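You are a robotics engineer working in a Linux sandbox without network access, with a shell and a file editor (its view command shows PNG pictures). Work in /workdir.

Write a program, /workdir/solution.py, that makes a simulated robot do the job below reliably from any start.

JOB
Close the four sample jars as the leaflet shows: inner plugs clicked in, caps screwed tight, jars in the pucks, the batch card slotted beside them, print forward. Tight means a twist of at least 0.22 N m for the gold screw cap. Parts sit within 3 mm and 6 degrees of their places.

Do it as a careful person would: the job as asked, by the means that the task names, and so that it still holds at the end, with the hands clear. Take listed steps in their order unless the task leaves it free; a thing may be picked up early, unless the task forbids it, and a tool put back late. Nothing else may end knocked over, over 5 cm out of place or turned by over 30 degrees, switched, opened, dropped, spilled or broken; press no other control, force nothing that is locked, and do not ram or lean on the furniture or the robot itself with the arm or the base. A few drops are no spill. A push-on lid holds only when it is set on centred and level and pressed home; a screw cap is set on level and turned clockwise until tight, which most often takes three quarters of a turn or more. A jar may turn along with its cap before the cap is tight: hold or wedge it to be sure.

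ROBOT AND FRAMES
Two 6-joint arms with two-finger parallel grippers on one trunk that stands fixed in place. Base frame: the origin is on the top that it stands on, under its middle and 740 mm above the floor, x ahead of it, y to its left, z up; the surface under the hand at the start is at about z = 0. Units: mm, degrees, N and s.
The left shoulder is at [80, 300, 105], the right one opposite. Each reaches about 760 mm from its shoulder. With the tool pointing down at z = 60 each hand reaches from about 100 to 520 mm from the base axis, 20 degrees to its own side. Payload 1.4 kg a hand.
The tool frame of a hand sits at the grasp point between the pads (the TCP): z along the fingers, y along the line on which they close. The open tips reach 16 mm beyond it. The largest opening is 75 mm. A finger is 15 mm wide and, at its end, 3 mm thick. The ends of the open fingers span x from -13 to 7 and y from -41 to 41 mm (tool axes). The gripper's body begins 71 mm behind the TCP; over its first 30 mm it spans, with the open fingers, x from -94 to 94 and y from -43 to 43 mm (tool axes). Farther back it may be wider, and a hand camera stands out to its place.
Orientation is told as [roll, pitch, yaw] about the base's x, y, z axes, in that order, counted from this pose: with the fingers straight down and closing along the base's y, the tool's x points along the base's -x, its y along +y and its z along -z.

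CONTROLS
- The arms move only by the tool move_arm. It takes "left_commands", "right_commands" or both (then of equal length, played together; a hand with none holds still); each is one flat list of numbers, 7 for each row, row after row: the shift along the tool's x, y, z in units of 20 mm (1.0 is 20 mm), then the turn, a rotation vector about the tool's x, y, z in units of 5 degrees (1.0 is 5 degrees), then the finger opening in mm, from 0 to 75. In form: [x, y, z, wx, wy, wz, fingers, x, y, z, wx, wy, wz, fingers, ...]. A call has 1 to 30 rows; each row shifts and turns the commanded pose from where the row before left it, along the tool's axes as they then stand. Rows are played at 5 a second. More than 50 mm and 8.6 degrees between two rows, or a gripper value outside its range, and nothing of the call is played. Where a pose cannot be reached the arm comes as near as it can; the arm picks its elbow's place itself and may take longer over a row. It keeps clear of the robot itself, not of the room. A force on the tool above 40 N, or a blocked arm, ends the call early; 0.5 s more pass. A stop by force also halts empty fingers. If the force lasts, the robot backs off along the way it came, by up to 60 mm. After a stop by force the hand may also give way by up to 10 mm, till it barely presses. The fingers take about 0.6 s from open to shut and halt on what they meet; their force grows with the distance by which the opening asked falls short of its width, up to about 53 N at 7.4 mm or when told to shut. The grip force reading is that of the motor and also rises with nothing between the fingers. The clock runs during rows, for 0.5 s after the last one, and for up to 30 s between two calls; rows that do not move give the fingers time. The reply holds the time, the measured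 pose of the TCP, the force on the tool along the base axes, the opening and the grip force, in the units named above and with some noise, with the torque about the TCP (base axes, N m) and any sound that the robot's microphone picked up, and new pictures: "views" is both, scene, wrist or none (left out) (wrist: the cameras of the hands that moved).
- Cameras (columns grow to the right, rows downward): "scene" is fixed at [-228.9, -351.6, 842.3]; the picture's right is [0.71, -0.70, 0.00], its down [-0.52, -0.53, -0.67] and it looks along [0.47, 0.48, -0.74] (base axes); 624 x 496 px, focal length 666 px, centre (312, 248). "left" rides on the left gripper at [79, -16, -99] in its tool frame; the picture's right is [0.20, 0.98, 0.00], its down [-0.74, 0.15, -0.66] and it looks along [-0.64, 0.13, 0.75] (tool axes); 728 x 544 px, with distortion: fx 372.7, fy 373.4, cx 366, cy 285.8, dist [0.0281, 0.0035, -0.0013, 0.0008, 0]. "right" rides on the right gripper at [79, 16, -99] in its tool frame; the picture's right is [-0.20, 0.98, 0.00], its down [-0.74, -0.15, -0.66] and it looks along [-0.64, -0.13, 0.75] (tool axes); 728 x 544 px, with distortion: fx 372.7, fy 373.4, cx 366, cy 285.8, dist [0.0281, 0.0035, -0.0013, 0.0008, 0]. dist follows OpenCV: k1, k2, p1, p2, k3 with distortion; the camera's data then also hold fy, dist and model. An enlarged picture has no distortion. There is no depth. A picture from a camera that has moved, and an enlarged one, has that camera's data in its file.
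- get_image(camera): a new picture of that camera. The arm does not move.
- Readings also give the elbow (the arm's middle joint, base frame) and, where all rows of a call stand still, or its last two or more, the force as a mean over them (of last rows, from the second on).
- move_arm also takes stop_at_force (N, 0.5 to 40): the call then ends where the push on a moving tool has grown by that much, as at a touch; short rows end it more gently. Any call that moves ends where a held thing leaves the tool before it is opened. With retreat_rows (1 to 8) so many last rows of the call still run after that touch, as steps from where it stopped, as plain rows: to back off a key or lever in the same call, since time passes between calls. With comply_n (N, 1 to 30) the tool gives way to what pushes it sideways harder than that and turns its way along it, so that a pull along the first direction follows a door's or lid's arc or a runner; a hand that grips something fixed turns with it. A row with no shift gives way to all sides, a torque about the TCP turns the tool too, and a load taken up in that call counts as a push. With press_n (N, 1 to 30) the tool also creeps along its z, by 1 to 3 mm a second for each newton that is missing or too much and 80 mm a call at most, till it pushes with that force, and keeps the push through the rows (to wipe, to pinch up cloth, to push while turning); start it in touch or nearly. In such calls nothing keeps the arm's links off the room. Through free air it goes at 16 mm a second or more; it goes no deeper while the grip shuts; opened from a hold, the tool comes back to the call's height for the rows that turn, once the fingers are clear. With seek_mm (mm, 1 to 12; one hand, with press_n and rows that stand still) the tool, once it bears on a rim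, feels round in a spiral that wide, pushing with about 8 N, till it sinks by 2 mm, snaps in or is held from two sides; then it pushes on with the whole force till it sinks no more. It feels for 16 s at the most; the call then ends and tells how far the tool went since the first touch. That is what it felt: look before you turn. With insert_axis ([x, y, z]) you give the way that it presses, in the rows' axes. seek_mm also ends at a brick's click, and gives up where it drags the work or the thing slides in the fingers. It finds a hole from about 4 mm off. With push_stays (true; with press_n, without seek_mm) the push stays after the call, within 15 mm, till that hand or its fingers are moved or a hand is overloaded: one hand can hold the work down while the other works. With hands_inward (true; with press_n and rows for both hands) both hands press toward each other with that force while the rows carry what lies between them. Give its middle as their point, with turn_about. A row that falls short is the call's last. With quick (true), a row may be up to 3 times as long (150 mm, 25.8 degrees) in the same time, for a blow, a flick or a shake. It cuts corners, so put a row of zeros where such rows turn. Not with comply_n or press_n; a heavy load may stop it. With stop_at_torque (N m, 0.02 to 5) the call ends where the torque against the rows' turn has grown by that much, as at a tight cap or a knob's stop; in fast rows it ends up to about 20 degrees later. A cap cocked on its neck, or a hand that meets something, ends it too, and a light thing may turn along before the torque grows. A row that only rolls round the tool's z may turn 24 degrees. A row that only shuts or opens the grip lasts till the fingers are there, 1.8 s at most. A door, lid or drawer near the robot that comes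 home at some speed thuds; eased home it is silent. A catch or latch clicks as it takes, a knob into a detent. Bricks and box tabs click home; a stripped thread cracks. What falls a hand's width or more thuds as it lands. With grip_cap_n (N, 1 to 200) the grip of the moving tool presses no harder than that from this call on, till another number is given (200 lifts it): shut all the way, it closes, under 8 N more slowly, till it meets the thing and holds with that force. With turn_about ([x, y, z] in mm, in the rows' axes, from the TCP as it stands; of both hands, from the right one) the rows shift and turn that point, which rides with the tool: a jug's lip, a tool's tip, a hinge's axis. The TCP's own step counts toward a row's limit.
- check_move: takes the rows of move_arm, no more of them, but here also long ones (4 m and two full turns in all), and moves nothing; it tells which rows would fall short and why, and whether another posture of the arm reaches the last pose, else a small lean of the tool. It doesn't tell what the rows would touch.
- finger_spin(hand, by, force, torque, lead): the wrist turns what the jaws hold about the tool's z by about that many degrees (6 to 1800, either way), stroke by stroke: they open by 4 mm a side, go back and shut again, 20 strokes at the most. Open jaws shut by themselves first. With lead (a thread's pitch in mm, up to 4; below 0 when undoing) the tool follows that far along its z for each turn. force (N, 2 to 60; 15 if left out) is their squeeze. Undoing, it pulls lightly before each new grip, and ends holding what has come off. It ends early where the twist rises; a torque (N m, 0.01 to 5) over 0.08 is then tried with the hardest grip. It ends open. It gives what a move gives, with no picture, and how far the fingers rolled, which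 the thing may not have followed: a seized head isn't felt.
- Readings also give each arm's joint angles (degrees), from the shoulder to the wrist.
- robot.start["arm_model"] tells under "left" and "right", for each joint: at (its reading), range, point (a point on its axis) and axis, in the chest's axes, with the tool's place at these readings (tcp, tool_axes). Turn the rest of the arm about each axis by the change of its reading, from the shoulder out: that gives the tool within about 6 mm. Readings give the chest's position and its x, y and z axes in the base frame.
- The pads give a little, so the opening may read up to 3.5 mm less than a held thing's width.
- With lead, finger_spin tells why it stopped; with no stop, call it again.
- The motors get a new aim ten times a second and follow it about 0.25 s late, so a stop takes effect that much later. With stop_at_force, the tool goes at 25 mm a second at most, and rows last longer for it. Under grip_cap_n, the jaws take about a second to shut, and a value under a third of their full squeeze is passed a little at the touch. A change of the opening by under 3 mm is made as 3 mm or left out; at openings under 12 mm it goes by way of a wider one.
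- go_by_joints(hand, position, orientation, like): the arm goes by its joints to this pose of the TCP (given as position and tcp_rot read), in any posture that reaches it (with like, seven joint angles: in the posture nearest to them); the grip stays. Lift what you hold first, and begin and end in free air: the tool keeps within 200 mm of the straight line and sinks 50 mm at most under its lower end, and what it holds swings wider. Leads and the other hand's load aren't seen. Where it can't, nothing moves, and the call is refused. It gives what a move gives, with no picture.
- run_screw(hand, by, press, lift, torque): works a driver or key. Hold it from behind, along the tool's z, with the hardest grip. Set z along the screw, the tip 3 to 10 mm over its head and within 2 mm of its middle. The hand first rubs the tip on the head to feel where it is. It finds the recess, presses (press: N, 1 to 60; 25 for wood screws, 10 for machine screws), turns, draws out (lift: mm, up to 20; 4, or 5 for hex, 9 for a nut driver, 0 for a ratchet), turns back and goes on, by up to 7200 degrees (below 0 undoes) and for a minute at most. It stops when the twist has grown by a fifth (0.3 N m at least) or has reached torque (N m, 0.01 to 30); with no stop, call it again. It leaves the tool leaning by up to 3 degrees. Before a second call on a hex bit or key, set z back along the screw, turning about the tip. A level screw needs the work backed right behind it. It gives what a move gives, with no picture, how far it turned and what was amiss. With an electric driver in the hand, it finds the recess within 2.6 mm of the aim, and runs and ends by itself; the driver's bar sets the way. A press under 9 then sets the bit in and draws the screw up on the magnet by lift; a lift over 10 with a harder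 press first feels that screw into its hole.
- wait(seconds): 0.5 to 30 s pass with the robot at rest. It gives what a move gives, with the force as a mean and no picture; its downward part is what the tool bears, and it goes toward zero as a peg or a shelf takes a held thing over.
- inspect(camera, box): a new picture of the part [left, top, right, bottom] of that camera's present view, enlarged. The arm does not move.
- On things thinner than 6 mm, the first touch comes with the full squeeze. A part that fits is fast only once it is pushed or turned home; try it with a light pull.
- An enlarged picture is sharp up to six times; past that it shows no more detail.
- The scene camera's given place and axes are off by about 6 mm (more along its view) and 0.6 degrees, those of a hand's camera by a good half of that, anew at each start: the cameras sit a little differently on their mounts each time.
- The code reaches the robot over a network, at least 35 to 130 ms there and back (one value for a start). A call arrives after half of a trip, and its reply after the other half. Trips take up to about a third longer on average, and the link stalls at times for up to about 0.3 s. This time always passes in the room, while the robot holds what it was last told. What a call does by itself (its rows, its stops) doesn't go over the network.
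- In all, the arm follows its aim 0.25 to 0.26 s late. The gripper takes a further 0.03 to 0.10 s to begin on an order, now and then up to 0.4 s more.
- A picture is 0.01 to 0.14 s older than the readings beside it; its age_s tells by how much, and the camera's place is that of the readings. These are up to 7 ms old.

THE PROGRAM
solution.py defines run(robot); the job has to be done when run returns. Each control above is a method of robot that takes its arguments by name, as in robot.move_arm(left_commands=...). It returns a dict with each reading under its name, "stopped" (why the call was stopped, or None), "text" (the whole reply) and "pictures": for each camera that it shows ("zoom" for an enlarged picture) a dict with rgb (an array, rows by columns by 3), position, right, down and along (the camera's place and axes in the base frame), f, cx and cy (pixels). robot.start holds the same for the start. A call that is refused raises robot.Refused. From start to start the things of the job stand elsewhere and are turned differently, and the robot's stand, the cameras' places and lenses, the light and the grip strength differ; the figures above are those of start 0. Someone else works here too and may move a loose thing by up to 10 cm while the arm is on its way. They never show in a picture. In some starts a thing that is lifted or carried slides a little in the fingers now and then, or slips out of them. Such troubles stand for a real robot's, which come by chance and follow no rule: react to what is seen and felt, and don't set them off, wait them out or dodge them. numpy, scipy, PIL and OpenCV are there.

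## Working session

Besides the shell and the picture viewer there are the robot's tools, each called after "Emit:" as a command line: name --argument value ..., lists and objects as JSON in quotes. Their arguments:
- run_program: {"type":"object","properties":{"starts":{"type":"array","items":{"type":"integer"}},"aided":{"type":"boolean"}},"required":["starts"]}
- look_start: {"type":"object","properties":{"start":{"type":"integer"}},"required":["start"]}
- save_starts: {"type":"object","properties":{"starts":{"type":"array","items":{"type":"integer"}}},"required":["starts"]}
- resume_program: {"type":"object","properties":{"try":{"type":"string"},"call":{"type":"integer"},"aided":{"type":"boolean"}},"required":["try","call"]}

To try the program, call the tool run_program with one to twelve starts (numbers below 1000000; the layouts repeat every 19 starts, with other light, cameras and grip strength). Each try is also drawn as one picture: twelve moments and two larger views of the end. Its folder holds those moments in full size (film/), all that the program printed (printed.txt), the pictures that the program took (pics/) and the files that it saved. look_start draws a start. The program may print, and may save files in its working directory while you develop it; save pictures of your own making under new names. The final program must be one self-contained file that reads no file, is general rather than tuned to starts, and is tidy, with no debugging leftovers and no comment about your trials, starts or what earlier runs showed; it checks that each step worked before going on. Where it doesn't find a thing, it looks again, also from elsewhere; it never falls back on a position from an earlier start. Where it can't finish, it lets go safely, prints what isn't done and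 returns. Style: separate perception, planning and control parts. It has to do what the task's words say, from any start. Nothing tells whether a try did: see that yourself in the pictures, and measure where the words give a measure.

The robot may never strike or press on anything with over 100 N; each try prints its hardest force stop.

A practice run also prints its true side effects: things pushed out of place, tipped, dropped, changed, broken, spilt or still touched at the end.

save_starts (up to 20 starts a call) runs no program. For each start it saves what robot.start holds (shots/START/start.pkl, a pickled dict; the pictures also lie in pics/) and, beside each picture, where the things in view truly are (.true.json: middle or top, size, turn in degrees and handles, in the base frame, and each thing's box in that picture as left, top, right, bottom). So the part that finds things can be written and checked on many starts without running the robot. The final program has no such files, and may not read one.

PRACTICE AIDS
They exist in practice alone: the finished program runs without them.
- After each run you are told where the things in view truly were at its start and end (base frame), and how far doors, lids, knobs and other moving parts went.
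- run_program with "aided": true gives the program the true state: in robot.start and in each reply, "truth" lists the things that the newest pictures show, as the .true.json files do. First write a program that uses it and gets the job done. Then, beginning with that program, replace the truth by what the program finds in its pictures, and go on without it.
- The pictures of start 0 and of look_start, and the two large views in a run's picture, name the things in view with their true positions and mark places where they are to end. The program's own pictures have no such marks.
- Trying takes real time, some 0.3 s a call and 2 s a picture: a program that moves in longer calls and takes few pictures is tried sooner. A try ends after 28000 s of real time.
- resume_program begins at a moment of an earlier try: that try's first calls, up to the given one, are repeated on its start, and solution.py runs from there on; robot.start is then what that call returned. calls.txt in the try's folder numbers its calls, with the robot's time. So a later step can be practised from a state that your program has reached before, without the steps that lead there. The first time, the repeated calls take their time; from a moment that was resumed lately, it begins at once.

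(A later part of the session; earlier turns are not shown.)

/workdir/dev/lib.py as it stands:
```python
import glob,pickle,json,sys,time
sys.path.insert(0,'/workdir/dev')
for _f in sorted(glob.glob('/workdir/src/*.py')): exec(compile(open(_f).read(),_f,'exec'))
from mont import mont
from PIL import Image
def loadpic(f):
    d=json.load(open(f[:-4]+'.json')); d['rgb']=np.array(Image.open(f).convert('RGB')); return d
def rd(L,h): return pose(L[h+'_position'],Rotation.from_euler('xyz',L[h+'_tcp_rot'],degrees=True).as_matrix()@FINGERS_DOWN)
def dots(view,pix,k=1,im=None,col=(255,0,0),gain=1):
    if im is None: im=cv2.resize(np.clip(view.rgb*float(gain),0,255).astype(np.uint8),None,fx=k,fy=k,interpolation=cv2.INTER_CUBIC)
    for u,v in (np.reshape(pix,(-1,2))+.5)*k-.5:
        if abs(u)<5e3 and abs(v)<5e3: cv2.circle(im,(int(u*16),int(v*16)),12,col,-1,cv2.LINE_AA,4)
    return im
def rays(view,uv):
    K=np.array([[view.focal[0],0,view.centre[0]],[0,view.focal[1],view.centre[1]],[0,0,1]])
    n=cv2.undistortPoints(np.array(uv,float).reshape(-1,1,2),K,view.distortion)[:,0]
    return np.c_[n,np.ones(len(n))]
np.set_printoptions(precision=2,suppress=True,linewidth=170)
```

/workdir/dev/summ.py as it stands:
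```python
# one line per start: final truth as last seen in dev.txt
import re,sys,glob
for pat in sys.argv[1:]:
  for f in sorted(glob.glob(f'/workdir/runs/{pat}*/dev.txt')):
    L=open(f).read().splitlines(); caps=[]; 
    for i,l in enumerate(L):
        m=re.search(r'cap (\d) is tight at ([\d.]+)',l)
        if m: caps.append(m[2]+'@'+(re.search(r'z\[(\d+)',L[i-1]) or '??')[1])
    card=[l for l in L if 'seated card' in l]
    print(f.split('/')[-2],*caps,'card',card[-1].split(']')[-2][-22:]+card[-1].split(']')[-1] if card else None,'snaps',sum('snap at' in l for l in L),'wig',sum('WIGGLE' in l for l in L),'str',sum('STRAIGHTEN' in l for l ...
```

Emit:
run_program --starts '[131,149,136,151,161,196,141,177,134,123,121,65]' --aided true

```text
start 131: the program ran to its end; ended at 933 s after 626 calls; force stops 0; side effects: none; picture: runs/049_start131/film.png
truly, at the start (base frame, mm): sample jar middle [164.0, 140.0, 21.0], turned -168.0 degrees; sample jar middle [290.0, 93.0, 21.0], turned -80.0 degrees; sample jar middle [123.0, 49.0, 21.0], turned 178.0 degrees; sample jar middle [304.0, 11.0, 21.0], turned 19.0 degrees; batch card middle [459.0, -244.0, 47.0], turned -112.0 degrees; white inner plug middle [217.0, 322.0, 24.0], turned -80.0 degrees; gold screw cap middle [214.0, -149.0, 11.0], turned -141.0 degrees; white inner plug middle [229.0, 257.0, 24.0], turned -80.0 degrees; gold screw cap middle [104.0, -108.0, 11.0], turned 108.0 degrees; white inner plug middle [282.0, 334.0, 24.0], turned -80.0 degrees; gold screw cap middle [341.0, -107.0, 11.0], turned 100.0 degrees; white inner plug middle [294.0, 269.0, 24.0], turned -80.0 degrees; gold screw cap middle [336.0, -193.0, 11.0], turned -78.0 degrees; card stand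 middle [459.0, -244.0, 14.0], turned -112.0 degrees; plug board middle [256.0, 295.0, 10.0], turned -80.0 degrees; leaflet middle [661.0, 45.0, 133.0], turned -85.0 degrees
truly, at the end (base frame, mm): sample jar middle [421.0, 183.0, 51.0], turned 25.0 degrees; sample jar middle [421.0, 266.0, 51.0], turned 126.0 degrees; sample jar middle [421.0, 14.0, 51.0], turned 31.0 degrees; sample jar middle [421.0, 98.0, 51.0], turned -137.0 degrees; batch card middle [420.0, -71.0, 47.0], turned -90.0 degrees; gold screw cap middle [421.0, 266.0, 68.0], turned -116.0 degrees; gold screw cap middle [421.0, 98.0, 68.0], turned 105.0 degrees; gold screw cap middle [421.0, 183.0, 68.0], turned 97.0 degrees; gold screw cap middle [421.0, 14.0, 68.0], turned -86.0 degrees; plug board middle [256.0, 295.0, 10.0], turned -80.0 degrees; card stand middle [459.0, -243.0, 14.0], turned -112.0 degrees
the jar of puck 1: a jar was no longer where it had been seen

start 149: the program ran to its end; ended at 1055 s after 679 calls; force stops 0; side effects: none; picture: runs/049_start149/film.png
truly, at the start (base frame, mm): sample jar middle [217.0, 106.0, 21.0], turned -93.0 degrees; sample jar middle [300.0, 65.0, 21.0], turned -68.0 degrees; sample jar middle [204.0, -22.0, 21.0], turned -29.0 degrees; sample jar middle [321.0, -49.0, 21.0], turned -145.0 degrees; batch card middle [537.0, -290.0, 47.0], turned -97.0 degrees; white inner plug middle [193.0, 264.0, 24.0], turned -90.0 degrees; gold screw cap middle [209.0, -203.0, 11.0], turned -66.0 degrees; white inner plug middle [192.0, 198.0, 24.0], turned -90.0 degrees; gold screw cap middle [175.0, -313.0, 11.0], turned 60.0 degrees; white inner plug middle [259.0, 264.0, 24.0], turned -90.0 degrees; white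 inner plug middle [258.0, 198.0, 24.0], turned -90.0 degrees; gold screw cap middle [435.0, -311.0, 11.0], turned 99.0 degrees; card stand middle [537.0, -290.0, 14.0], turned -97.0 degrees; plug board middle [225.0, 231.0, 10.0], turned -90.0 degrees; leaflet middle [596.0, 0.0, 133.0], turned -90.0 degrees; red tote middle [700.0, 520.0, 45.0], turned -86.0 degrees
truly, at the end (base frame, mm): sample jar middle [421.0, 166.0, 51.0], turned 119.0 degrees; sample jar middle [421.0, 82.0, 51.0], turned 127.0 degrees; sample jar middle [419.0, -2.0, 51.0], turned 167.0 degrees; sample jar middle [419.0, -86.0, 51.0], turned 83.0 degrees; batch card middle [421.0, -171.0, 47.0], turned -90.0 degrees; white inner plug middle [419.0, -86.0, 70.0], turned 62.0 degrees; gold screw cap middle [419.0, -2.0, 68.0], turned -57.0 degrees; white inner plug middle [419.0, -2.0, 70.0], turned 88.0 degrees; gold screw cap middle [419.0, -86.0, 68.0], turned 174.0 degrees; gold screw cap middle [421.0, 166.0, 68.0], turned 177.0 degrees; gold screw cap middle [421.0, 82.0, 68.0], turned 119.0 degrees; plug board middle [225.0, 231.0, 10.0], turned -90.0 degrees; card stand middle [537.0, -290.0, 14.0], turned -97.0 degrees
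the plug of puck 4: the left arm lost the plug
the cap of puck 4: something is in the way of the right hand
the cap of puck 4: something is in the way of the right hand

start 136: the program ran to its end; ended at 1090 s after 705 calls; force stops 0; side effects: none; picture: runs/049_start136/film.png
truly, at the start (base frame, mm): sample jar middle [204.0, 78.0, 21.0], turned -122.0 degrees; sample jar middle [178.0, -29.0, 21.0], turned 123.0 degrees; sample jar middle [273.0, -57.0, 21.0], turned -34.0 degrees; batch card middle [426.0, -315.0, 47.0], turned -83.0 degrees; white inner plug middle [271.0, 302.0, 24.0], turned -121.0 degrees; gold screw cap middle [229.0, -149.0, 11.0], turned 49.0 degrees; white inner plug middle [237.0, 246.0, 24.0], turned -121.0 degrees; gold screw cap middle [161.0, -254.0, 11.0], turned -75.0 degrees; white inner plug middle [327.0, 268.0, 24.0], turned -121.0 degrees; gold screw cap middle [319.0, -149.0, 11.0], turned -81.0 degrees; white inner plug middle [293.0, 212.0, 24.0], turned -121.0 degrees; gold screw cap middle [294.0, -266.0, 11.0], turned -129.0 degrees; card stand middle [426.0, -315.0, 14.0], turned -83.0 degrees; plug board middle [282.0, 257.0, 10.0], turned -121.0 degrees; leaflet middle [640.0, -58.0, 133.0], turned -105.0 degrees; red tote middle [700.0, 520.0, 45.0], turned -86.0 degrees
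truly, at the end (base frame, mm): sample jar middle [419.0, 166.0, 51.0], turned 94.0 degrees; sample jar middle [420.0, -85.0, 51.0], turned 139.0 degrees; sample jar middle [421.0, 82.0, 51.0], turned -17.0 degrees; sample jar middle [420.0, -2.0, 51.0], turned -163.0 degrees; batch card middle [420.0, -172.0, 47.0], turned -90.0 degrees; gold screw cap middle [419.0, 166.0, 68.0], turned 40.0 degrees; gold screw cap middle [420.0, -85.0, 68.0], turned 16.0 degrees; white inner plug middle [420.0, -85.0, 70.0], turned 49.0 degrees; gold screw cap middle [421.0, 82.0, 68.0], turned -93.0 degrees; white inner plug middle [420.0, -2.0, 70.0], turned 76.0 degrees; gold screw cap middle [420.0, -2.0, 68.0], turned -125.0 degrees; plug board middle [282.0, 257.0, 10.0], turned -121.0 degrees; card stand middle [426.0, -315.0, 14.0], turned -83.0 degrees

start 151: the program ran to its end; ended at 961 s after 650 calls; force stops 0; side effects: none; picture: runs/049_start151/film.png
truly, at the start (base frame, mm): sample jar middle [138.0, 125.0, 21.0], turned -34.0 degrees; sample jar middle [303.0, 139.0, 21.0], turned 59.0 degrees; sample jar middle [175.0, 34.0, 21.0], turned 61.0 degrees; sample jar middle [310.0, -22.0, 21.0], turned -11.0 degrees; batch card middle [541.0, -206.0, 47.0], turned -96.0 degrees; white inner plug middle [236.0, 336.0, 24.0], turned -81.0 degrees; gold screw cap middle [221.0, -106.0, 11.0], turned -45.0 degrees; white inner plug middle [246.0, 271.0, 24.0], turned -81.0 degrees; gold screw cap middle [231.0, -200.0, 11.0], turned 147.0 degrees; white inner plug middle [301.0, 347.0, 24.0], turned -81.0 degrees; gold screw cap middle [452.0, -190.0, 11.0], turned 20.0 degrees; white inner plug middle [312.0, 282.0, 24.0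], turned -81.0 degrees; gold screw cap middle [386.0, -310.0, 11.0], turned -167.0 degrees; plug board middle [274.0, 309.0, 10.0], turned -81.0 degrees; card stand middle [541.0, -206.0, 14.0], turned -96.0 degrees; leaflet middle [652.0, 132.0, 133.0], turned -110.0 degrees
truly, at the end (base frame, mm): sample jar middle [420.0, 99.0, 51.0], turned -145.0 degrees; sample jar middle [420.0, 183.0, 51.0], turned -104.0 degrees; sample jar middle [419.0, 266.0, 51.0], turned -71.0 degrees; sample jar middle [420.0, 14.0, 51.0], turned -137.0 degrees; batch card middle [420.0, -72.0, 47.0], turned -90.0 degrees; gold screw cap middle [419.0, 266.0, 68.0], turned -9.0 degrees; gold screw cap middle [420.0, 183.0, 68.0], turned -83.0 degrees; gold screw cap middle [420.0, 14.0, 68.0], turned 17.0 degrees; gold screw cap middle [420.0, 99.0, 68.0], turned -146.0 degrees; plug board middle [274.0, 309.0, 10.0], turned -81.0 degrees

start 161: the program ran to its end; ended at 928 s after 611 calls; force stops 0; side effects: none; picture: runs/049_start161/film.png
truly, at the start (base frame, mm): sample jar middle [220.0, 300.0, 21.0], turned -97.0 degrees; sample jar middle [327.0, 321.0, 21.0], turned 91.0 degrees; sample jar middle [125.0, 178.0, 21.0], turned 175.0 degrees; sample jar middle [231.0, 213.0, 21.0], turned 2.0 degrees; batch card middle [454.0, -53.0, 47.0], turned -55.0 degrees; white inner plug middle [263.0, 553.0, 24.0], turned -101.0 degrees; gold screw cap middle [174.0, 66.0, 11.0], turned -86.0 degrees; white inner plug middle [251.0, 489.0, 24.0], turned -101.0 degrees; gold screw cap middle [95.0, 42.0, 11.0], turned 0.0 degrees; white inner plug middle [328.0, 541.0, 24.0], turned -101.0 degrees; gold screw cap middle [301.0, 87.0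, 11.0], turned -153.0 degrees; white inner plug middle [315.0, 476.0, 24.0], turned -101.0 degrees; gold screw cap middle [214.0, -87.0, 11.0], turned 60.0 degrees; leaflet middle [647.0, 343.0, 133.0], turned -74.0 degrees; plug board middle [289.0, 515.0, 10.0], turned -101.0 degrees; card stand middle [454.0, -53.0, 14.0], turned -55.0 degrees
truly, at the end (base frame, mm): sample jar middle [420.0, 249.0, 51.0], turned 32.0 degrees; sample jar middle [421.0, 165.0, 51.0], turned 11.0 degrees; batch card middle [420.0, 78.0, 47.0], turned -90.0 degrees; gold screw cap middle [421.0, 165.0, 68.0], turned 140.0 degrees; gold screw cap middle [420.0, 249.0, 68.0], turned 93.0 degrees; plug board middle [289.0, 515.0, 10.0], turned -101.0 degrees

start 196: the program ran to its end; ended at 867 s after 600 calls; force stops 0; side effects: none; picture: runs/049_start196/film.png
truly, at the start (base frame, mm): sample jar middle [197.0, 430.0, 21.0], turned -33.0 degrees; sample jar middle [347.0, 325.0, 21.0], turned 60.0 degrees; sample jar middle [167.0, 280.0, 21.0], turned -165.0 degrees; sample jar middle [302.0, 211.0, 21.0], turned -10.0 degrees; batch card middle [429.0, -45.0, 47.0], turned -80.0 degrees; white inner plug middle [297.0, 617.0, 24.0], turned -110.0 degrees; gold screw cap middle [123.0, 176.0, 11.0], turned 46.0 degrees; white inner plug middle [275.0, 554.0, 24.0], turned -110.0 degrees; gold screw cap middle [213.0, -1.0, 11.0], turned -84.0 degrees; white inner plug middle [360.0, 594.0, 24.0], turned -110.0 degrees; gold screw cap middle [229.0, 133.0, 11.0], turned -86.0 degrees; white inner plug middle [337.0, 532.0, 24.0], turned -110.0 degrees; gold screw cap middle [312.0, 20.0, 11.0], turned -120.0 degrees; leaflet middle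 [640.0, 380.0, 133.0], turned -96.0 degrees; card stand middle [429.0, -45.0, 14.0], turned -80.0 degrees; plug board middle [316.0, 575.0, 10.0], turned -110.0 degrees
truly, at the end (base frame, mm): sample jar middle [420.0, 382.0, 51.0], turned 179.0 degrees; sample jar middle [420.0, 299.0, 51.0], turned -48.0 degrees; sample jar middle [420.0, 215.0, 51.0], turned -65.0 degrees; sample jar middle [420.0, 467.0, 51.0], turned -84.0 degrees; batch card middle [420.0, 128.0, 47.0], turned -90.0 degrees; gold screw cap middle [420.0, 215.0, 68.0], turned 21.0 degrees; gold screw cap middle [420.0, 382.0, 68.0], turned -66.0 degrees; gold screw cap middle [420.0, 467.0, 68.0], turned -47.0 degrees; gold screw cap middle [420.0, 299.0, 68.0], turned -115.0 degrees; plug board middle [316.0, 575.0, 10.0], turned -110.0 degrees; leaflet middle [640.0, 380.0, 133.0], turned -96.0 degrees

start 141: the program ran to its end; ended at 1005 s after 641 calls; force stops 0; side effects: none; picture: runs/049_start141/film.png
truly, at the start (base frame, mm): sample jar middle [121.0, 81.0, 21.0], turned -60.0 degrees; sample jar middle [240.0, 110.0, 21.0], turned -93.0 degrees; sample jar middle [112.0, -8.0, 21.0], turned -103.0 degrees; sample jar middle [226.0, -71.0, 21.0], turned 3.0 degrees; batch card middle [384.0, -273.0, 47.0], turned -69.0 degrees; white inner plug middle [200.0, 343.0, 24.0], turned -103.0 degrees; gold screw cap middle [75.0, -136.0, 11.0], turned -92.0 degrees; white inner plug middle [185.0, 279.0, 24.0], turned -103.0 degrees; gold screw cap middle [151.0, -327.0, 11.0], turned 88.0 degrees; white inner plug middle [264.0, 329.0, 24.0], turned -103.0 degrees; white inner plug middle [250.0, 264.0, 24.0], turned -103.0 degrees; gold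 screw cap middle [237.0, -312.0, 11.0], turned 169.0 degrees; card stand middle [384.0, -273.0, 14.0], turned -69.0 degrees; plug board middle [225.0, 304.0, 10.0], turned -103.0 degrees; leaflet middle [570.0, 114.0, 133.0], turned -82.0 degrees; red tote middle [650.0, 570.0, 45.0], turned -86.0 degrees
truly, at the end (base frame, mm): sample jar middle [371.0, 217.0, 51.0], turned 168.0 degrees; sample jar middle [371.0, 132.0, 51.0], turned 109.0 degrees; sample jar middle [370.0, -35.0, 51.0], turned 145.0 degrees; sample jar middle [371.0, 48.0, 51.0], turned -135.0 degrees; batch card middle [370.0, -121.0, 47.0], turned -90.0 degrees; gold screw cap middle [371.0, 48.0, 68.0], turned -137.0 degrees; white inner plug middle [370.0, -35.0, 70.0], turned 46.0 degrees; gold screw cap middle [370.0, -35.0, 68.0], turned 72.0 degrees; gold screw cap middle [371.0, 217.0, 68.0], turned -60.0 degrees; gold screw cap middle [371.0, 132.0, 68.0], turned -129.0 degrees; plug board middle [225.0, 304.0, 10.0], turned -103.0 degrees; card stand middle [384.0, -273.0, 14.0], turned -69.0 degrees
the cap of puck 3: a cap was no longer where it had been seen

start 177: the program ran to its end; ended at 867 s after 618 calls; force stops 0; side effects: none; picture: runs/049_start177/film.png
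truly, at the start (base frame, mm): sample jar middle [197.0, 430.0, 21.0], turned -33.0 degrees; sample jar middle [347.0, 325.0, 21.0], turned 60.0 degrees; sample jar middle [167.0, 280.0, 21.0], turned -165.0 degrees; sample jar middle [302.0, 211.0, 21.0], turned -10.0 degrees; batch card middle [429.0, -45.0, 47.0], turned -80.0 degrees; white inner plug middle [297.0, 617.0, 24.0], turned -110.0 degrees; gold screw cap middle [123.0, 176.0, 11.0], turned 46.0 degrees; white inner plug middle [275.0, 554.0, 24.0], turned -110.0 degrees; gold screw cap middle [213.0, -1.0, 11.0], turned -84.0 degrees; white inner plug middle [360.0, 594.0, 24.0], turned -110.0 degrees; gold screw cap middle [229.0, 133.0, 11.0], turned -86.0 degrees; white inner plug middle [337.0, 532.0, 24.0], turned -110.0 degrees; gold screw cap middle [312.0, 20.0, 11.0], turned -120.0 degrees; leaflet middle [640.0, 380.0, 133.0], turned -96.0 degrees; card stand middle [429.0, -45.0, 14.0], turned -80.0 degrees; plug board middle [316.0, 575.0, 10.0], turned -110.0 degrees
truly, at the end (base frame, mm): sample jar middle [419.0, 382.0, 51.0], turned 175.0 degrees; sample jar middle [420.0, 299.0, 51.0], turned -48.0 degrees; sample jar middle [420.0, 214.0, 51.0], turned -64.0 degrees; sample jar middle [420.0, 466.0, 51.0], turned -83.0 degrees; batch card middle [420.0, 129.0, 47.0], turned -90.0 degrees; gold screw cap middle [420.0, 214.0, 68.0], turned 22.0 degrees; gold screw cap middle [419.0, 382.0, 68.0], turned -36.0 degrees; gold screw cap middle [420.0, 466.0, 68.0], turned -47.0 degrees; gold screw cap middle [420.0, 299.0, 68.0], turned -115.0 degrees; plug board middle [316.0, 575.0, 10.0], turned -110.0 degrees; leaflet middle [640.0, 380.0, 133.0], turned -96.0 degrees

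start 134: the program ran to its end; ended at 1041 s after 692 calls; force stops 0; side effects: none; picture: runs/049_start134/film.png
truly, at the start (base frame, mm): sample jar middle [251.0, 345.0, 21.0], turned 159.0 degrees; sample jar middle [338.0, 294.0, 21.0], turned -155.0 degrees; sample jar middle [239.0, 227.0, 21.0], turned 94.0 degrees; sample jar middle [326.0, 185.0, 21.0], turned -49.0 degrees; batch card middle [495.0, -6.0, 47.0], turned -113.0 degrees; white inner plug middle [205.0, 538.0, 24.0], turned -67.0 degrees; gold screw cap middle [137.0, 192.0, 11.0], turned -159.0 degrees; white inner plug middle [231.0, 478.0, 24.0], turned -67.0 degrees; gold screw cap middle [135.0, -6.0, 11.0], turned 26.0 degrees; white inner plug middle [266.0, 564.0, 24.0], turned -67.0 degrees; gold screw cap middle [237.0, 78.0, 11.0], turned -146.0 degrees; white inner plug middle [292.0, 503.0, 24.0], turned -67.0 degrees; gold screw cap middle [352.0, 27.0, 11.0], turned -136.0 degrees; leaflet middle [662.0, 338.0, 133.0], turned -96.0 degrees; plug board middle [248.0, 521.0, 10.0], turned -67.0 degrees; card stand middle [495.0, -6.0, 14.0], turned -113.0 degrees
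truly, at the end (base frame, mm): sample jar middle [419.0, 298.0, 51.0], turned -77.0 degrees; sample jar middle [420.0, 466.0, 51.0], turned 111.0 degrees; sample jar middle [421.0, 214.0, 51.0], turned -91.0 degrees; sample jar middle [420.0, 383.0, 51.0], turned -131.0 degrees; batch card middle [420.0, 129.0, 47.0], turned -90.0 degrees; gold screw cap middle [421.0, 214.0, 68.0], turned 169.0 degrees; gold screw cap middle [420.0, 383.0, 68.0], turned 57.0 degrees; gold screw cap middle [420.0, 466.0, 68.0], turned -100.0 degrees; gold screw cap middle [419.0, 298.0, 68.0], turned -154.0 degrees; plug board middle [248.0, 521.0, 10.0], turned -67.0 degrees
the plug of puck 4: the left arm lost the plug

start 123: the program ran to its end; ended at 924 s after 643 calls; force stops 0; side effects: none; picture: runs/049_start123/film.png
truly, at the start (base frame, mm): sample jar middle [220.0, 300.0, 21.0], turned -97.0 degrees; sample jar middle [327.0, 321.0, 21.0], turned 91.0 degrees; sample jar middle [125.0, 178.0, 21.0], turned 175.0 degrees; batch card middle [454.0, -53.0, 47.0], turned -55.0 degrees; white inner plug middle [263.0, 553.0, 24.0], turned -101.0 degrees; gold screw cap middle [174.0, 66.0, 11.0], turned -86.0 degrees; white inner plug middle [251.0, 489.0, 24.0], turned -101.0 degrees; gold screw cap middle [95.0, 42.0, 11.0], turned 0.0 degrees; white inner plug middle [328.0, 541.0, 24.0], turned -101.0 degrees; gold screw cap middle [301.0, 87.0, 11.0], turned -153.0 degrees; white inner plug middle [315.0, 476.0, 24.0], turned -101.0 degrees; gold screw cap middle [214.0, -87.0, 11.0], turned 60.0 degrees; leaflet middle [647.0, 343.0, 133.0], turned -74.0 degrees; plug board middle [289.0, 515.0, 10.0], turned -101.0 degrees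; card stand middle [454.0, -53.0, 14.0], turned -55.0 degrees
truly, at the end (base frame, mm): sample jar middle [419.0, 248.0, 51.0], turned 33.0 degrees; sample jar middle [421.0, 164.0, 51.0], turned 11.0 degrees; batch card middle [420.0, 78.0, 47.0], turned -90.0 degrees; gold screw cap middle [421.0, 164.0, 68.0], turned 139.0 degrees; gold screw cap middle [421.0, 333.0, 68.0], turned -133.0 degrees; gold screw cap middle [419.0, 248.0, 68.0], turned 78.0 degrees; plug board middle [289.0, 515.0, 10.0], turned -101.0 degrees
the batch card: a card was no longer where it had been seen

start 121: the program ran to its end; ended at 872 s after 627 calls; force stops 0; side effects: none; picture: runs/049_start121/film.png
truly, at the start (base frame, mm): sample jar middle [259.0, 249.0, 21.0], turned -90.0 degrees; sample jar middle [338.0, 312.0, 21.0], turned -58.0 degrees; sample jar middle [207.0, 338.0, 21.0], turned 15.0 degrees; sample jar middle [333.0, 142.0, 21.0], turned -53.0 degrees; batch card middle [437.0, -64.0, 47.0], turned -100.0 degrees; white inner plug middle [249.0, 530.0, 24.0], turned -88.0 degrees; gold screw cap middle [106.0, 86.0, 11.0], turned -99.0 degrees; white inner plug middle [252.0, 464.0, 24.0], turned -88.0 degrees; gold screw cap middle [203.0, 49.0, 11.0], turned -43.0 degrees; white inner plug middle [315.0, 532.0, 24.0], turned -88.0 degrees; gold screw cap middle [310.0, 51.0, 11.0], turned -90.0 degrees; white inner plug middle [317.0, 466.0, 24.0], turned -88.0 degrees; gold screw cap middle [266.0, -69.0, 11.0], turned 102.0 degrees; plug board middle [283.0, 498.0, 10.0], turned -88.0 degrees; card stand middle [437.0, -64.0, 14.0], turned -100.0 degrees; leaflet middle [661.0, 231.0, 133.0], turned -84.0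 degrees
truly, at the end (base frame, mm): sample jar middle [420.0, 165.0, 51.0], turned 134.0 degrees; sample jar middle [421.0, 248.0, 51.0], turned 107.0 degrees; batch card middle [420.0, 79.0, 47.0], turned -90.0 degrees; gold screw cap middle [421.0, 248.0, 68.0], turned -95.0 degrees; gold screw cap middle [420.0, 165.0, 68.0], turned 103.0 degrees; plug board middle [283.0, 498.0, 10.0], turned -88.0 degrees

start 65: the program ran to its end; ended at 1055 s after 677 calls; force stops 0; side effects: none; picture: runs/049_start65/film.png
truly, at the start (base frame, mm): sample jar middle [121.0, 81.0, 21.0], turned -60.0 degrees; sample jar middle [240.0, 110.0, 21.0], turned -93.0 degrees; sample jar middle [112.0, -8.0, 21.0], turned -103.0 degrees; sample jar middle [226.0, -71.0, 21.0], turned 3.0 degrees; batch card middle [384.0, -273.0, 47.0], turned -69.0 degrees; white inner plug middle [200.0, 343.0, 24.0], turned -103.0 degrees; gold screw cap middle [75.0, -136.0, 11.0], turned -92.0 degrees; white inner plug middle [185.0, 279.0, 24.0], turned -103.0 degrees; gold screw cap middle [151.0, -327.0, 11.0], turned 88.0 degrees; white inner plug middle [264.0, 329.0, 24.0], turned -103.0 degrees; gold screw cap middle [228.0, -165.0, 11.0], turned -88.0 degrees; white inner plug middle [250.0, 264.0, 24.0], turned -103.0 degrees; gold screw cap middle [237.0, -312.0, 11.0], turned 169.0 degrees; card stand middle [384.0, -273.0, 14.0], turned -69.0 degrees; plug board middle [225.0, 304.0, 10.0], turned -103.0 degrees; leaflet middle [570.0, 114.0, 133.0], turned -82.0 degrees
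truly, at the end (base frame, mm): sample jar middle [371.0, 216.0, 51.0], turned -177.0 degrees; sample jar middle [371.0, 132.0, 51.0], turned 124.0 degrees; sample jar middle [370.0, -35.0, 51.0], turned -60.0 degrees; sample jar middle [370.0, 48.0, 51.0], turned -134.0 degrees; batch card middle [370.0, -121.0, 47.0], turned -90.0 degrees; gold screw cap middle [371.0, 132.0, 68.0], turned -130.0 degrees; white inner plug middle [370.0, -35.0, 70.0], turned -160.0 degrees; gold screw cap middle [370.0, -35.0, 68.0], turned -135.0 degrees; gold screw cap middle [371.0, 216.0, 68.0], turned -61.0 degrees; gold screw cap middle [370.0, 48.0, 68.0], turned -137.0 degrees; plug board middle [225.0, 304.0, 10.0], turned -103.0 degrees; card stand middle [384.0, -273.0, 14.0], turned -69.0 degrees
```

```bash
cd /workdir; python3 dev/summ.py 049; grep -n -B12 -A25 "lost the plug" runs/049_start149/dev.txt | cut -c1-220 | head -120
```

```text
049_start121 0.36@58 0.36@58 0.34@58 0.37@58 card z[12.0, 82.0t0y-90 snaps 4 wig 1 str 0 rec 0
049_start123 0.31@58 0.36@58 0.32@58 0.40@58 card z[12.0, 82.0t0y-90 snaps 4 wig 0 str 0 rec 1
049_start131 0.37@58 0.36@58 0.42@58 0.41@58 card z[12.0, 82.0t0y-90 snaps 4 wig 0 str 0 rec 1
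049_start134 0.39@58 0.40@58 0.30@58 0.38@58 card z[12.0, 82.0t0y-90 snaps 4 wig 1 str 0 rec 1
049_start136 0.37@58 0.38@58 0.40@58 0.38@58 card z[12.0, 82.0t0y-90 snaps 4 wig 1 str 0 rec 0
049_start141 0.41@58 0.36@58 0.33@58 0.34@58 card z[12.0, 82.0t0y-90 snaps 4 wig 0 str 0 rec 1
049_start149 0.41@58 0.42@58 0.31@58 0.33@58 card z[12.0, 82.0t1y-90 snaps 4 wig 0 str 0 rec 3
049_start151 0.33@58 0.34@58 0.34@58 0.33@58 card z[12.0, 82.0t0y-90 snaps 4 wig 0 str 0 rec 0
049_start161 0.39@58 0.34@58 0.34@58 0.38@58 card z[12.0, 82.0t0y-90 snaps 4 wig 0 str 0 rec 0
049_start177 0.34@58 0.35@58 0.38@58 0.37@58 card z[12.0, 82.0t0y-90 snaps 4 wig 0 str 0 rec 0
049_start196 0.41@58 0.39@58 0.36@58 0.35@58 card z[12.0, 82.0t0y-90 snaps 4 wig 0 str 0 rec 0
049_start65 0.33@58 0.37@58 0.32@58 0.30@58 card z[12.0, 82.0t0y-90 snaps 4 wig 1 str 0 rec 0
93-[377 #248]   down [ 0.3 -0.8  1.1 -0.2  0.  -0.1] [1.6, -0.8, 0.7]
94-[393 #253]   stand_over plug right lean 12 stroke 0.0 merit 14.0
95-[393 #254]   seated plug 0.94/130 R0.89/172 [ 0.3 -1.2  0.9  0.1 -0.5 -0. ] T[420, -3]z[67.0, 74.0]t0y-123
96-[409 #261]    * heard: snap
97-[409 #261]   snap at [0.5, 0.2, -0.1] [0.5, 0.4, 30.4]
98-[412 #262] == the plug of puck 4 real 480
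99-[418 #264] PLAN left plug [194.3 263.3  20. ] -> [421.6 -87.7  66.5] merit 6.1 lean 26 grip [-6.2  0.  20.8] heading 30 
100-[424 #266]   confirm plug True 0.90/126 R0.83/112 [194.  262.7  20. ] moved [-0.3 -0.6  0. ] T[193, 264]z[20.0, 27.0]t0y-90
101-[426 #268]   confirm plug True 0.82/115 R0.76/62 [194.  262.6  20. ] moved [ 0.  -0.1  0. ] T[193, 264]z[20.0, 27.0]t0y-90
102-[432 #273]   grip w 43.0 14.9
103-[432 #273]   tips at 2.1
104-[437 #276]    * stopped in row 6 (left hand): the held thing left the tool; the commanded pose is now the measured one
105:[437 #276] PRINT the plug of puck 4: the left arm lost the plug
106-[437 #276]   RECOVER
107-[442 #281]  take_in R0.75/157 [0, 0, 0, 0]
108-[442 #281] things cap(311,-201,0) cap(176,-315,0) cap(210,-204,0) cap(436,-313,0) card(540,-291,12) plug(197,263,20)
109-[442 #282] PLAN left plug [197.2 263.4  20. ] -> [421.6 -87.7  66.5] merit 5.4 lean 33 grip [-7.4  0.  20.4] heading 30 
110-[446 #284]   confirm plug True 0.95/132 R0.80/106 [197.8 262.2  20. ] moved [ 0.6 -1.2  0. ] T[196, 265]z[20.0, 27.0]t0y-87
111-[448 #286]   confirm plug True 0.84/117 r0.69/64 [197.  263.2  20. ] moved [-0.8  1.   0. ] T[196, 265]z[20.0, 27.0]t0y-87
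112-[453 #289]   grip w 43.0 15.3
113-[453 #289]   tips at 2.3
114-[460 #293]   held 0.78/96 [-0.3 -0.5 -0.3  0.5 -0.4  0. ] R0.77/151 w 43.0 at [422.3 -83.7  90.1] t1 T[421, -82]z[86.0, 94.0]t1y-149
115-[462 #295]   held 0.75/92 [-0.3 -0.1  0.2 -0.1 -0.   0. ] R0.77/154 w 43.0 at [421.5 -86.9  81.2] t0 T[421, -86]z[77.0, 85.0]t1y-149
116-[465 #298]   down [ 0.1  0.2  1.6 -0.  -0.1 -0.1] [1.4, -1.3, 0.8]
117-[481 #303]   stand_over plug right lean 12 stroke 0.0 merit 14.0
118-[481 #304]   seated plug 0.91/127 R0.82/215 [ 1.1 -0.2  0.7 -0.1 -0.6  0. ] T[421, -86]z[67.0, 74.0]t0y-149
119-[494 #309]    * heard: snap
120-[494 #309]   snap at [0.2, 0.0, 1.2] [1.0, 1.2, 28.0]
121-[497 #310] == the cap of puck 1 real 535
122-[503 #312] PLAN left cap [ 311.2 -201.2    0. ] -> [421.8 164.3  57.5] merit 9.0 lean 26 grip [-6.2  0.  22.9] heading 0 
123-[511 #315]   confirm cap True 0.79/107 R0.87/115 [ 312.  -200.8    0. ] moved [0.9 0.4 0. ] T[310, -199]z[0.0, 21.0]t0y162
124-[513 #317]   confirm cap True 0.74/100 r0.47/45 [ 311.7 -200.9    0. ] moved [-0.3 -0.1  0. ] T[310, -199]z[0.0, 21.0]t0y162
125-[520 #324]   grip w 54.2 37.8
126-[520 #324]   tips at 4.7
127-[526 #328]   held 0.78/125 [-0.  -0.3  0.  -0.5 -0.8  0. ] R0.67/81 w 54.2 at [422.3 162.7 102.4] t1 T[421, 164]z[92.0, 114.0]t1y-126
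128-[528 #330]   held 0.71/115 [-0.2 -0.1  0.1 -0.2 -0.1 -0. ] R0.73/93 w 54.2 at [421.9 164.   93.1] t1 T[420, 166]z[82.0, 105.0]t1y-125
129-[536 #338]   down [ 0.1 -0.1  3.3 -0.1  0.1 -0.1] [-0.3, -0.3, 2.5]
130-[541 #341]   turn 60 F7
```

```bash
cd /workdir; grep -n -B14 -A12 "in the way" runs/049_start149/dev.txt | cut -c1-240 | head -90; grep -n -B12 -A25 "lost the plug" runs/049_start134/dev.txt | cut -c1-220 | head -80
```

```text
180-[815 #519]   grip w 54.9 56.7
181-[822 #522]   turn 104 F14
182-[829 #525]   grip w 54.9 56.6
183-[836 #528]   turn 104 F14
184-[842 #531]   grip w 54.6 57.1
185-[850 #534]   turn 104 F14
186-[857 #538]   grip w 54.9 56.9
187-[869 #546]   feel F36 twist 0.36
188-[872 #549]   seated cap 0.94/128 R0.73/101 [-0.9 -0.2  0.1  0.3 -0.  -0. ] T[419, -2]z[58.0, 79.0]t0y-57
189-[872 #549] PRINT cap 3 is tight at 0.31 N m
190-[872 #549] == the cap of puck 4 real 951
191-[872 #550] PLAN right cap [ 176.3 -314.6    0. ] -> [421.6 -87.7  57.5] merit 7.2 lean 12 grip [-3.5  0.  22.9] heading -30 
192-[877 #552]   confirm cap True 0.96/131 r1.00/29 [ 174.8 -315.8    0. ] moved [-1.5 -1.2  0. ] T[175, -313]z[0.0, 21.0]t0y60
193-[879 #554]   confirm cap True 0.82/111 r0.00/0 [ 174.8 -315.6    0. ] moved [-0.1  0.2  0. ] T[175, -313]z[0.0, 21.0]t0y60
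194:[886 #561] PRINT the cap of puck 4: something is in the way of the right hand
195-[886 #561]   RECOVER
196-[889 #564] PLAN right cap [ 174.8 -315.6    0. ] -> [421.6 -87.7  57.5] merit 6.8 lean 5 grip [-2.   0.  22.5] heading -30 
197:[892 #567] PRINT the cap of puck 4: something is in the way of the right hand
198-[892 #567]   RECOVER
199-[895 #570] PLAN right cap [ 174.8 -315.6    0. ] -> [421.6 -87.7  57.5] merit 6.4 lean -2 grip [-0.6  0.  22.3] heading -45 
200-[899 #574]   confirm cap True 0.92/126 r0.00/0 [ 174.8 -314.7    0. ] moved [0. 1. 0.] T[175, -313]z[0.0, 21.0]t0y60
201-[901 #576]   confirm cap True 0.92/126 r0.00/0 [ 174.7 -314.8    0. ] moved [-0.2 -0.2  0. ] T[175, -313]z[0.0, 21.0]t0y60
202-[910 #585]   grip w 54.9 34.5
203-[910 #585]   tips at 5.7
204-[920 #590]   held 0.82/125 [-0.1  1.2  0.2  0.5  0.6  0. ] R0.82/75 w 54.6 at [422.2 -91.3 106.5] t1 T[421, -89]z[95.0, 116.0]t0y-127
205-[922 #592]   held 0.81/123 [ 0.   0.1 -0.   0.2 -0.   0. ] R0.76/68 w 54.6 at [422.4 -89.7  93.3] t0 T[421, -88]z[82.0, 103.0]t0y-126
206-[930 #600]   down [-0.2  0.1  3.1  0.1  0.  -0. ] [1.7, 1.1, 4.1]
207-[935 #603]   turn 60 F7
208-[941 #607]   stand_over cap right lean 30 stroke 104.0 merit 13.6
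209-[941 #608]   seated cap 0.80/110 r0.69/54 [ 0.2 -1.4  2.7  0.5 -0.  -0.2] T[420, -87]z[60.0, 81.0]t0y174
99-[401 #263]   down [ 0.1  0.2  2.6 -0.1 -0.3  0. ] [-0.3, 0.2, 1.8]
100-[406 #267]   stand_over plug left lean 12 stroke 0.0 merit 14.0
101-[406 #268]   seated plug 0.89/124 R0.80/185 [ 0.6  0.7  0.7 -0.2 -0.4  0. ] T[421, 299]z[67.0, 74.0]t0y-109
102-[419 #273]    * heard: snap
103-[419 #273]   snap at [-0.7, 0.0, 30.4] [-0.5, -0.2, 0.1]
104-[421 #274] == the plug of puck 4 real 507
105-[421 #275] PLAN left plug [267.4 566.2  20. ] -> [422.4 216.3  66.5] merit 10.1 lean 12 grip [-3.5  0.  20.8] heading 0 
106-[426 #277]   confirm plug True 0.90/126 r0.77/27 [267.4 565.4  20. ] moved [-0.  -0.8  0. ] T[266, 564]z[20.0, 27.0]t0y-67
107-[428 #279]   confirm plug True 0.89/125 r0.00/0 [266.6 565.3  20. ] moved [-0.8 -0.1  0. ] T[266, 564]z[20.0, 27.0]t0y-67
108-[440 #290]   grip w 43.4 9.7
109-[440 #290]   tips at 2.5
110-[446 #293]    * stopped in row 19 (left hand): the held thing left the tool; the commanded pose is now the measured one
111:[446 #293] PRINT the plug of puck 4: the left arm lost the plug
112-[446 #293]   RECOVER
113-[450 #298]  take_in R0.77/274 [0, 1, 0, 0]
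114-[456 #301]  take_in R0.80/122 [0, 0, 0, 0]
115-[456 #301] things cap(140,193,0) cap(240,80,0) cap(138,-5,0) cap(354,29,0) card(497,-3,12) plug(318,272,0)
116-[456 #302] PLAN left plug [318.1 272.3   0. ] -> [422.4 216.3  66.5] merit 13.5 lean 12 grip [-3.5  0.  20.8] heading 0 
117-[462 #304]   confirm plug True 0.93/130 R0.80/245 [317.9 272.1   0. ] moved [-0.2 -0.2  0. ] T[316, 270]z[0.0, 7.0]t0y-25
118-[464 #306]   confirm plug True 0.83/116 R0.77/144 [317.9 271.9   0. ] moved [-0.  -0.2  0. ] T[316, 270]z[0.0, 7.0]t0y-25
119-[475 #316]   grip w 43.4 9.8
120-[475 #316]   tips at 3.2
121-[479 #320]   held 0.76/93 [ 0.3 -0.5  0.3  0.1 -0.3  0. ] R0.78/219 w 43.4 at [421.3 217.8  93.4] t0 T[419, 216]z[90.0, 97.0]t0y-31
122-[481 #322]   held 0.83/101 [ 0.   0.   0.   0.  -0.1 -0. ] R0.72/199 w 43.4 at [421.4 217.4  82.9] t0 T[419, 215]z[79.0, 86.0]t0y-31
123-[485 #326]   down [ 0.6 -1.   3.2 -0.1  0.1 -0.1] [-0.7, 0.1, 1.5]
124-[490 #330]   stand_over plug left lean 12 stroke 0.0 merit 14.0
125-[490 #331]   seated plug 0.89/124 R0.77/202 [-1.  -0.4  0.6 -0.3 -0.7 -0. ] T[419, 214]z[67.0, 74.0]t0y-34
126-[504 #337]    * heard: snap
127-[504 #337]   snap at [-0.7, 0.1, 28.7] [-0.9, -0.5, -0.4]
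128-[506 #338] == the cap of puck 1 real 571
129-[506 #339] PLAN left cap [240.2  79.9   0. ] -> [421.5 468.3  57.5] merit 13.2 lean 12 grip [-3.5  0.  22.9] heading 0 
130-[511 #341]   confirm cap True 0.89/121 R0.78/83 [241.3  79.9   0. ] moved [ 1.1 -0.1  0. ] T[237, 78]z[0.0, 21.0]t0y-146
131-[513 #343]   confirm cap True 0.80/109 R0.83/55 [242.3  80.1   0. ] moved [0.9 0.2 0. ] T[237, 78]z[0.0, 21.0]t0y-146
132-[519 #348]   grip w 54.9 32.9
133-[519 #348]   tips at 3.9
134-[527 #352]   held 0.93/148 [ 0.5 -0.1 -0.3 -0.3 -0.3 -0. ] R0.86/63 w 54.9 at [423.6 467.2 102.1] t1 T[422, 465]z[92.0, 113.0]t0y-41
135-[528 #354]   held 0.93/148 [ 0. -0. -0. -0. -0. -0.] R0.84/63 w 54.9 at [421.9 466.7  90.3] t0 T[420, 464]z[80.0, 101.0]t0y-41
136-[534 #360]   down [ 0.9 -0.2  2.6 -0.  -0.1  0. ] [0.7, 0.3, 1.8]
```

```bash
cd /workdir; cat dev/showlog.py; python3 dev/showlog.py 049_start149 right 549 572 2>&1 | cut -c1-260
```

```text
# usage: showlog.py run side first last
from lib import *
d=glob.glob(f'/workdir/runs/{sys.argv[1]}*')[0]; side=sys.argv[2]
LOG=pickle.load(open(d+'/log.pkl','rb'))[1]
for n in range(int(sys.argv[3]),int(sys.argv[4])+1):
    c,a,r=LOG[n-1]
    if c!='move_arm': print(n,c,r['text'][:150] if c=='check_move' else ''); continue
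    s='left' if 'left_commands' in a else 'right'
    rows=np.array(a[s+'_commands']).reshape(-1,7); R=rd(r,s)[:3,:3]
    print(n,s[0],f"t{r['t']:.1f} rows{len(rows)} d",R@rows[:,:3].sum(0)*20,'rot',rows[:,3:6].sum(0)*5,'f',rows[-1,6],'| pos',r[s+'_position'],'F',r[s+'_force'],'w',r[s+'_width'],r[s+'_finger_force'],r['stopped'] or '')
549 get_image 
550 check_move every row is in reach
551 r t877.4 rows21 d [-401.74    8.54   41.03] rot [33.59 12.29 90.32] f 72.0 | pos [175.4, -310.4, 101.4] F [0.5, -0.4, 1.2] w 71.8 0.1 
552 get_image 
553 r t879.2 rows4 d [ -1.12  -1.67 -52.68] rot [ 0.02 -0.09  0.02] f 72.0 | pos [173.8, -311.9, 49.6] F [0.3, 1.0, 0.9] w 71.8 0.0 
554 get_image 
555 r t880.8 rows3 d [ -0.    -0.08 -22.06] rot [ 0.  0. -0.] f 72.0 | pos [174.3, -312.2, 30.4] F [-0.7, 0.7, 1.9] w 71.8 0.1 
556 r t881.6 rows1 d [-0.56  0.55 -2.36] rot [-0.04 -0.06  0.08] f 72.0 | pos [174.3, -312.3, 30.5] F [1.0, -0.3, 0.9] w 71.8 0.0 
557 r t882.4 rows1 d [-0.56  0.61 -2.42] rot [-0.04 -0.06  0.08] f 72.0 | pos [174.2, -312.3, 30.5] F [0.2, 0.0, 0.6] w 71.8 0.1 
558 r t883.2 rows1 d [-0.51  0.61 -2.42] rot [-0.04 -0.06  0.08] f 72.0 | pos [174.2, -312.3, 30.5] F [-1.1, -0.6, -0.3] w 71.8 0.0 
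559 r t884.0 rows1 d [-0.51  0.61 -2.42] rot [-0.04 -0.06  0.08] f 72.0 | pos [174.2, -312.3, 30.5] F [-0.4, -0.6, 0.9] w 71.8 0.0 
560 r t884.8 rows1 d [-0.51  0.61 -2.42] rot [-0.04 -0.06  0.08] f 72.0 | pos [174.2, -312.3, 30.5] F [-0.5, -1.0, 1.2] w 71.8 0.1 
561 r t885.6 rows1 d [ 2.92 -2.93 11.99] rot [ 0.19  0.3  -0.4 ] f 72.0 | pos [175.3, -315.1, 40.6] F [-0.7, 1.7, -1.3] w 71.8 0.1 
562 r t886.6 rows2 d [0. 0. 0.] rot [0. 0. 0.] f 75.0 | pos [175.4, -315.5, 40.5] F [-0.1, 1.0, -0.9] w 74.5 0.0 
563 r t888.9 rows8 d [  3.62  -3.62 101.8 ] rot [ 0.55  0.74 -0.72] f 75.0 | pos [178.0, -318.4, 142.8] F [-1.2, 0.7, -0.9] w 74.5 0.1 
564 check_move every row is in reach
565 r t890.8 rows4 d [ -0.92   2.82 -27.71] rot [-0.37  6.19  1.41] f 72.0 | pos [178.1, -316.4, 117.4] F [0.9, 0.8, 1.2] w 71.8 0.0 
566 r t891.6 rows1 d [-1.97  2.27 -9.57] rot [-0.33 -0.21  0.17] f 72.0 | pos [176.5, -314.6, 106.8] F [-0.5, -0.4, 1.5] w 71.8 0.1 
567 r t892.4 rows1 d [ 2.04 -2.23  9.57] rot [ 0.33  0.21 -0.17] f 72.0 | pos [177.8, -315.6, 114.4] F [-0.3, 0.8, -1.5] w 71.8 0.1 
568 r t893.4 rows2 d [0. 0. 0.] rot [0. 0. 0.] f 75.0 | pos [177.7, -315.5, 114.5] F [0.3, -0.8, -1.0] w 74.5 0.1 
569 r t895.0 rows5 d [ 3.7  -3.03 27.32] rot [ 0.3   0.28 -0.32] f 75.0 | pos [182.2, -318.8, 141.9] F [-1.1, 0.6, -0.2] w 74.5 0.1 
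570 check_move every row is in reach
571 r t897.5 rows7 d [ -1.91   0.47 -28.09] rot [ 0.18  6.52 15.42] f 72.0 | pos [179.6, -317.8, 115.6] F [0.4, -1.1, 0.9] w 71.8 0.1 
572 r t898.3 rows1 d [-2.05  1.98 -8.88] rot [-0.41 -0.15  0.27] f 72.0 | pos [177.5, -316.6, 106.8] F [1.6, 0.2, 1.0] w 71.8 0.0 
```

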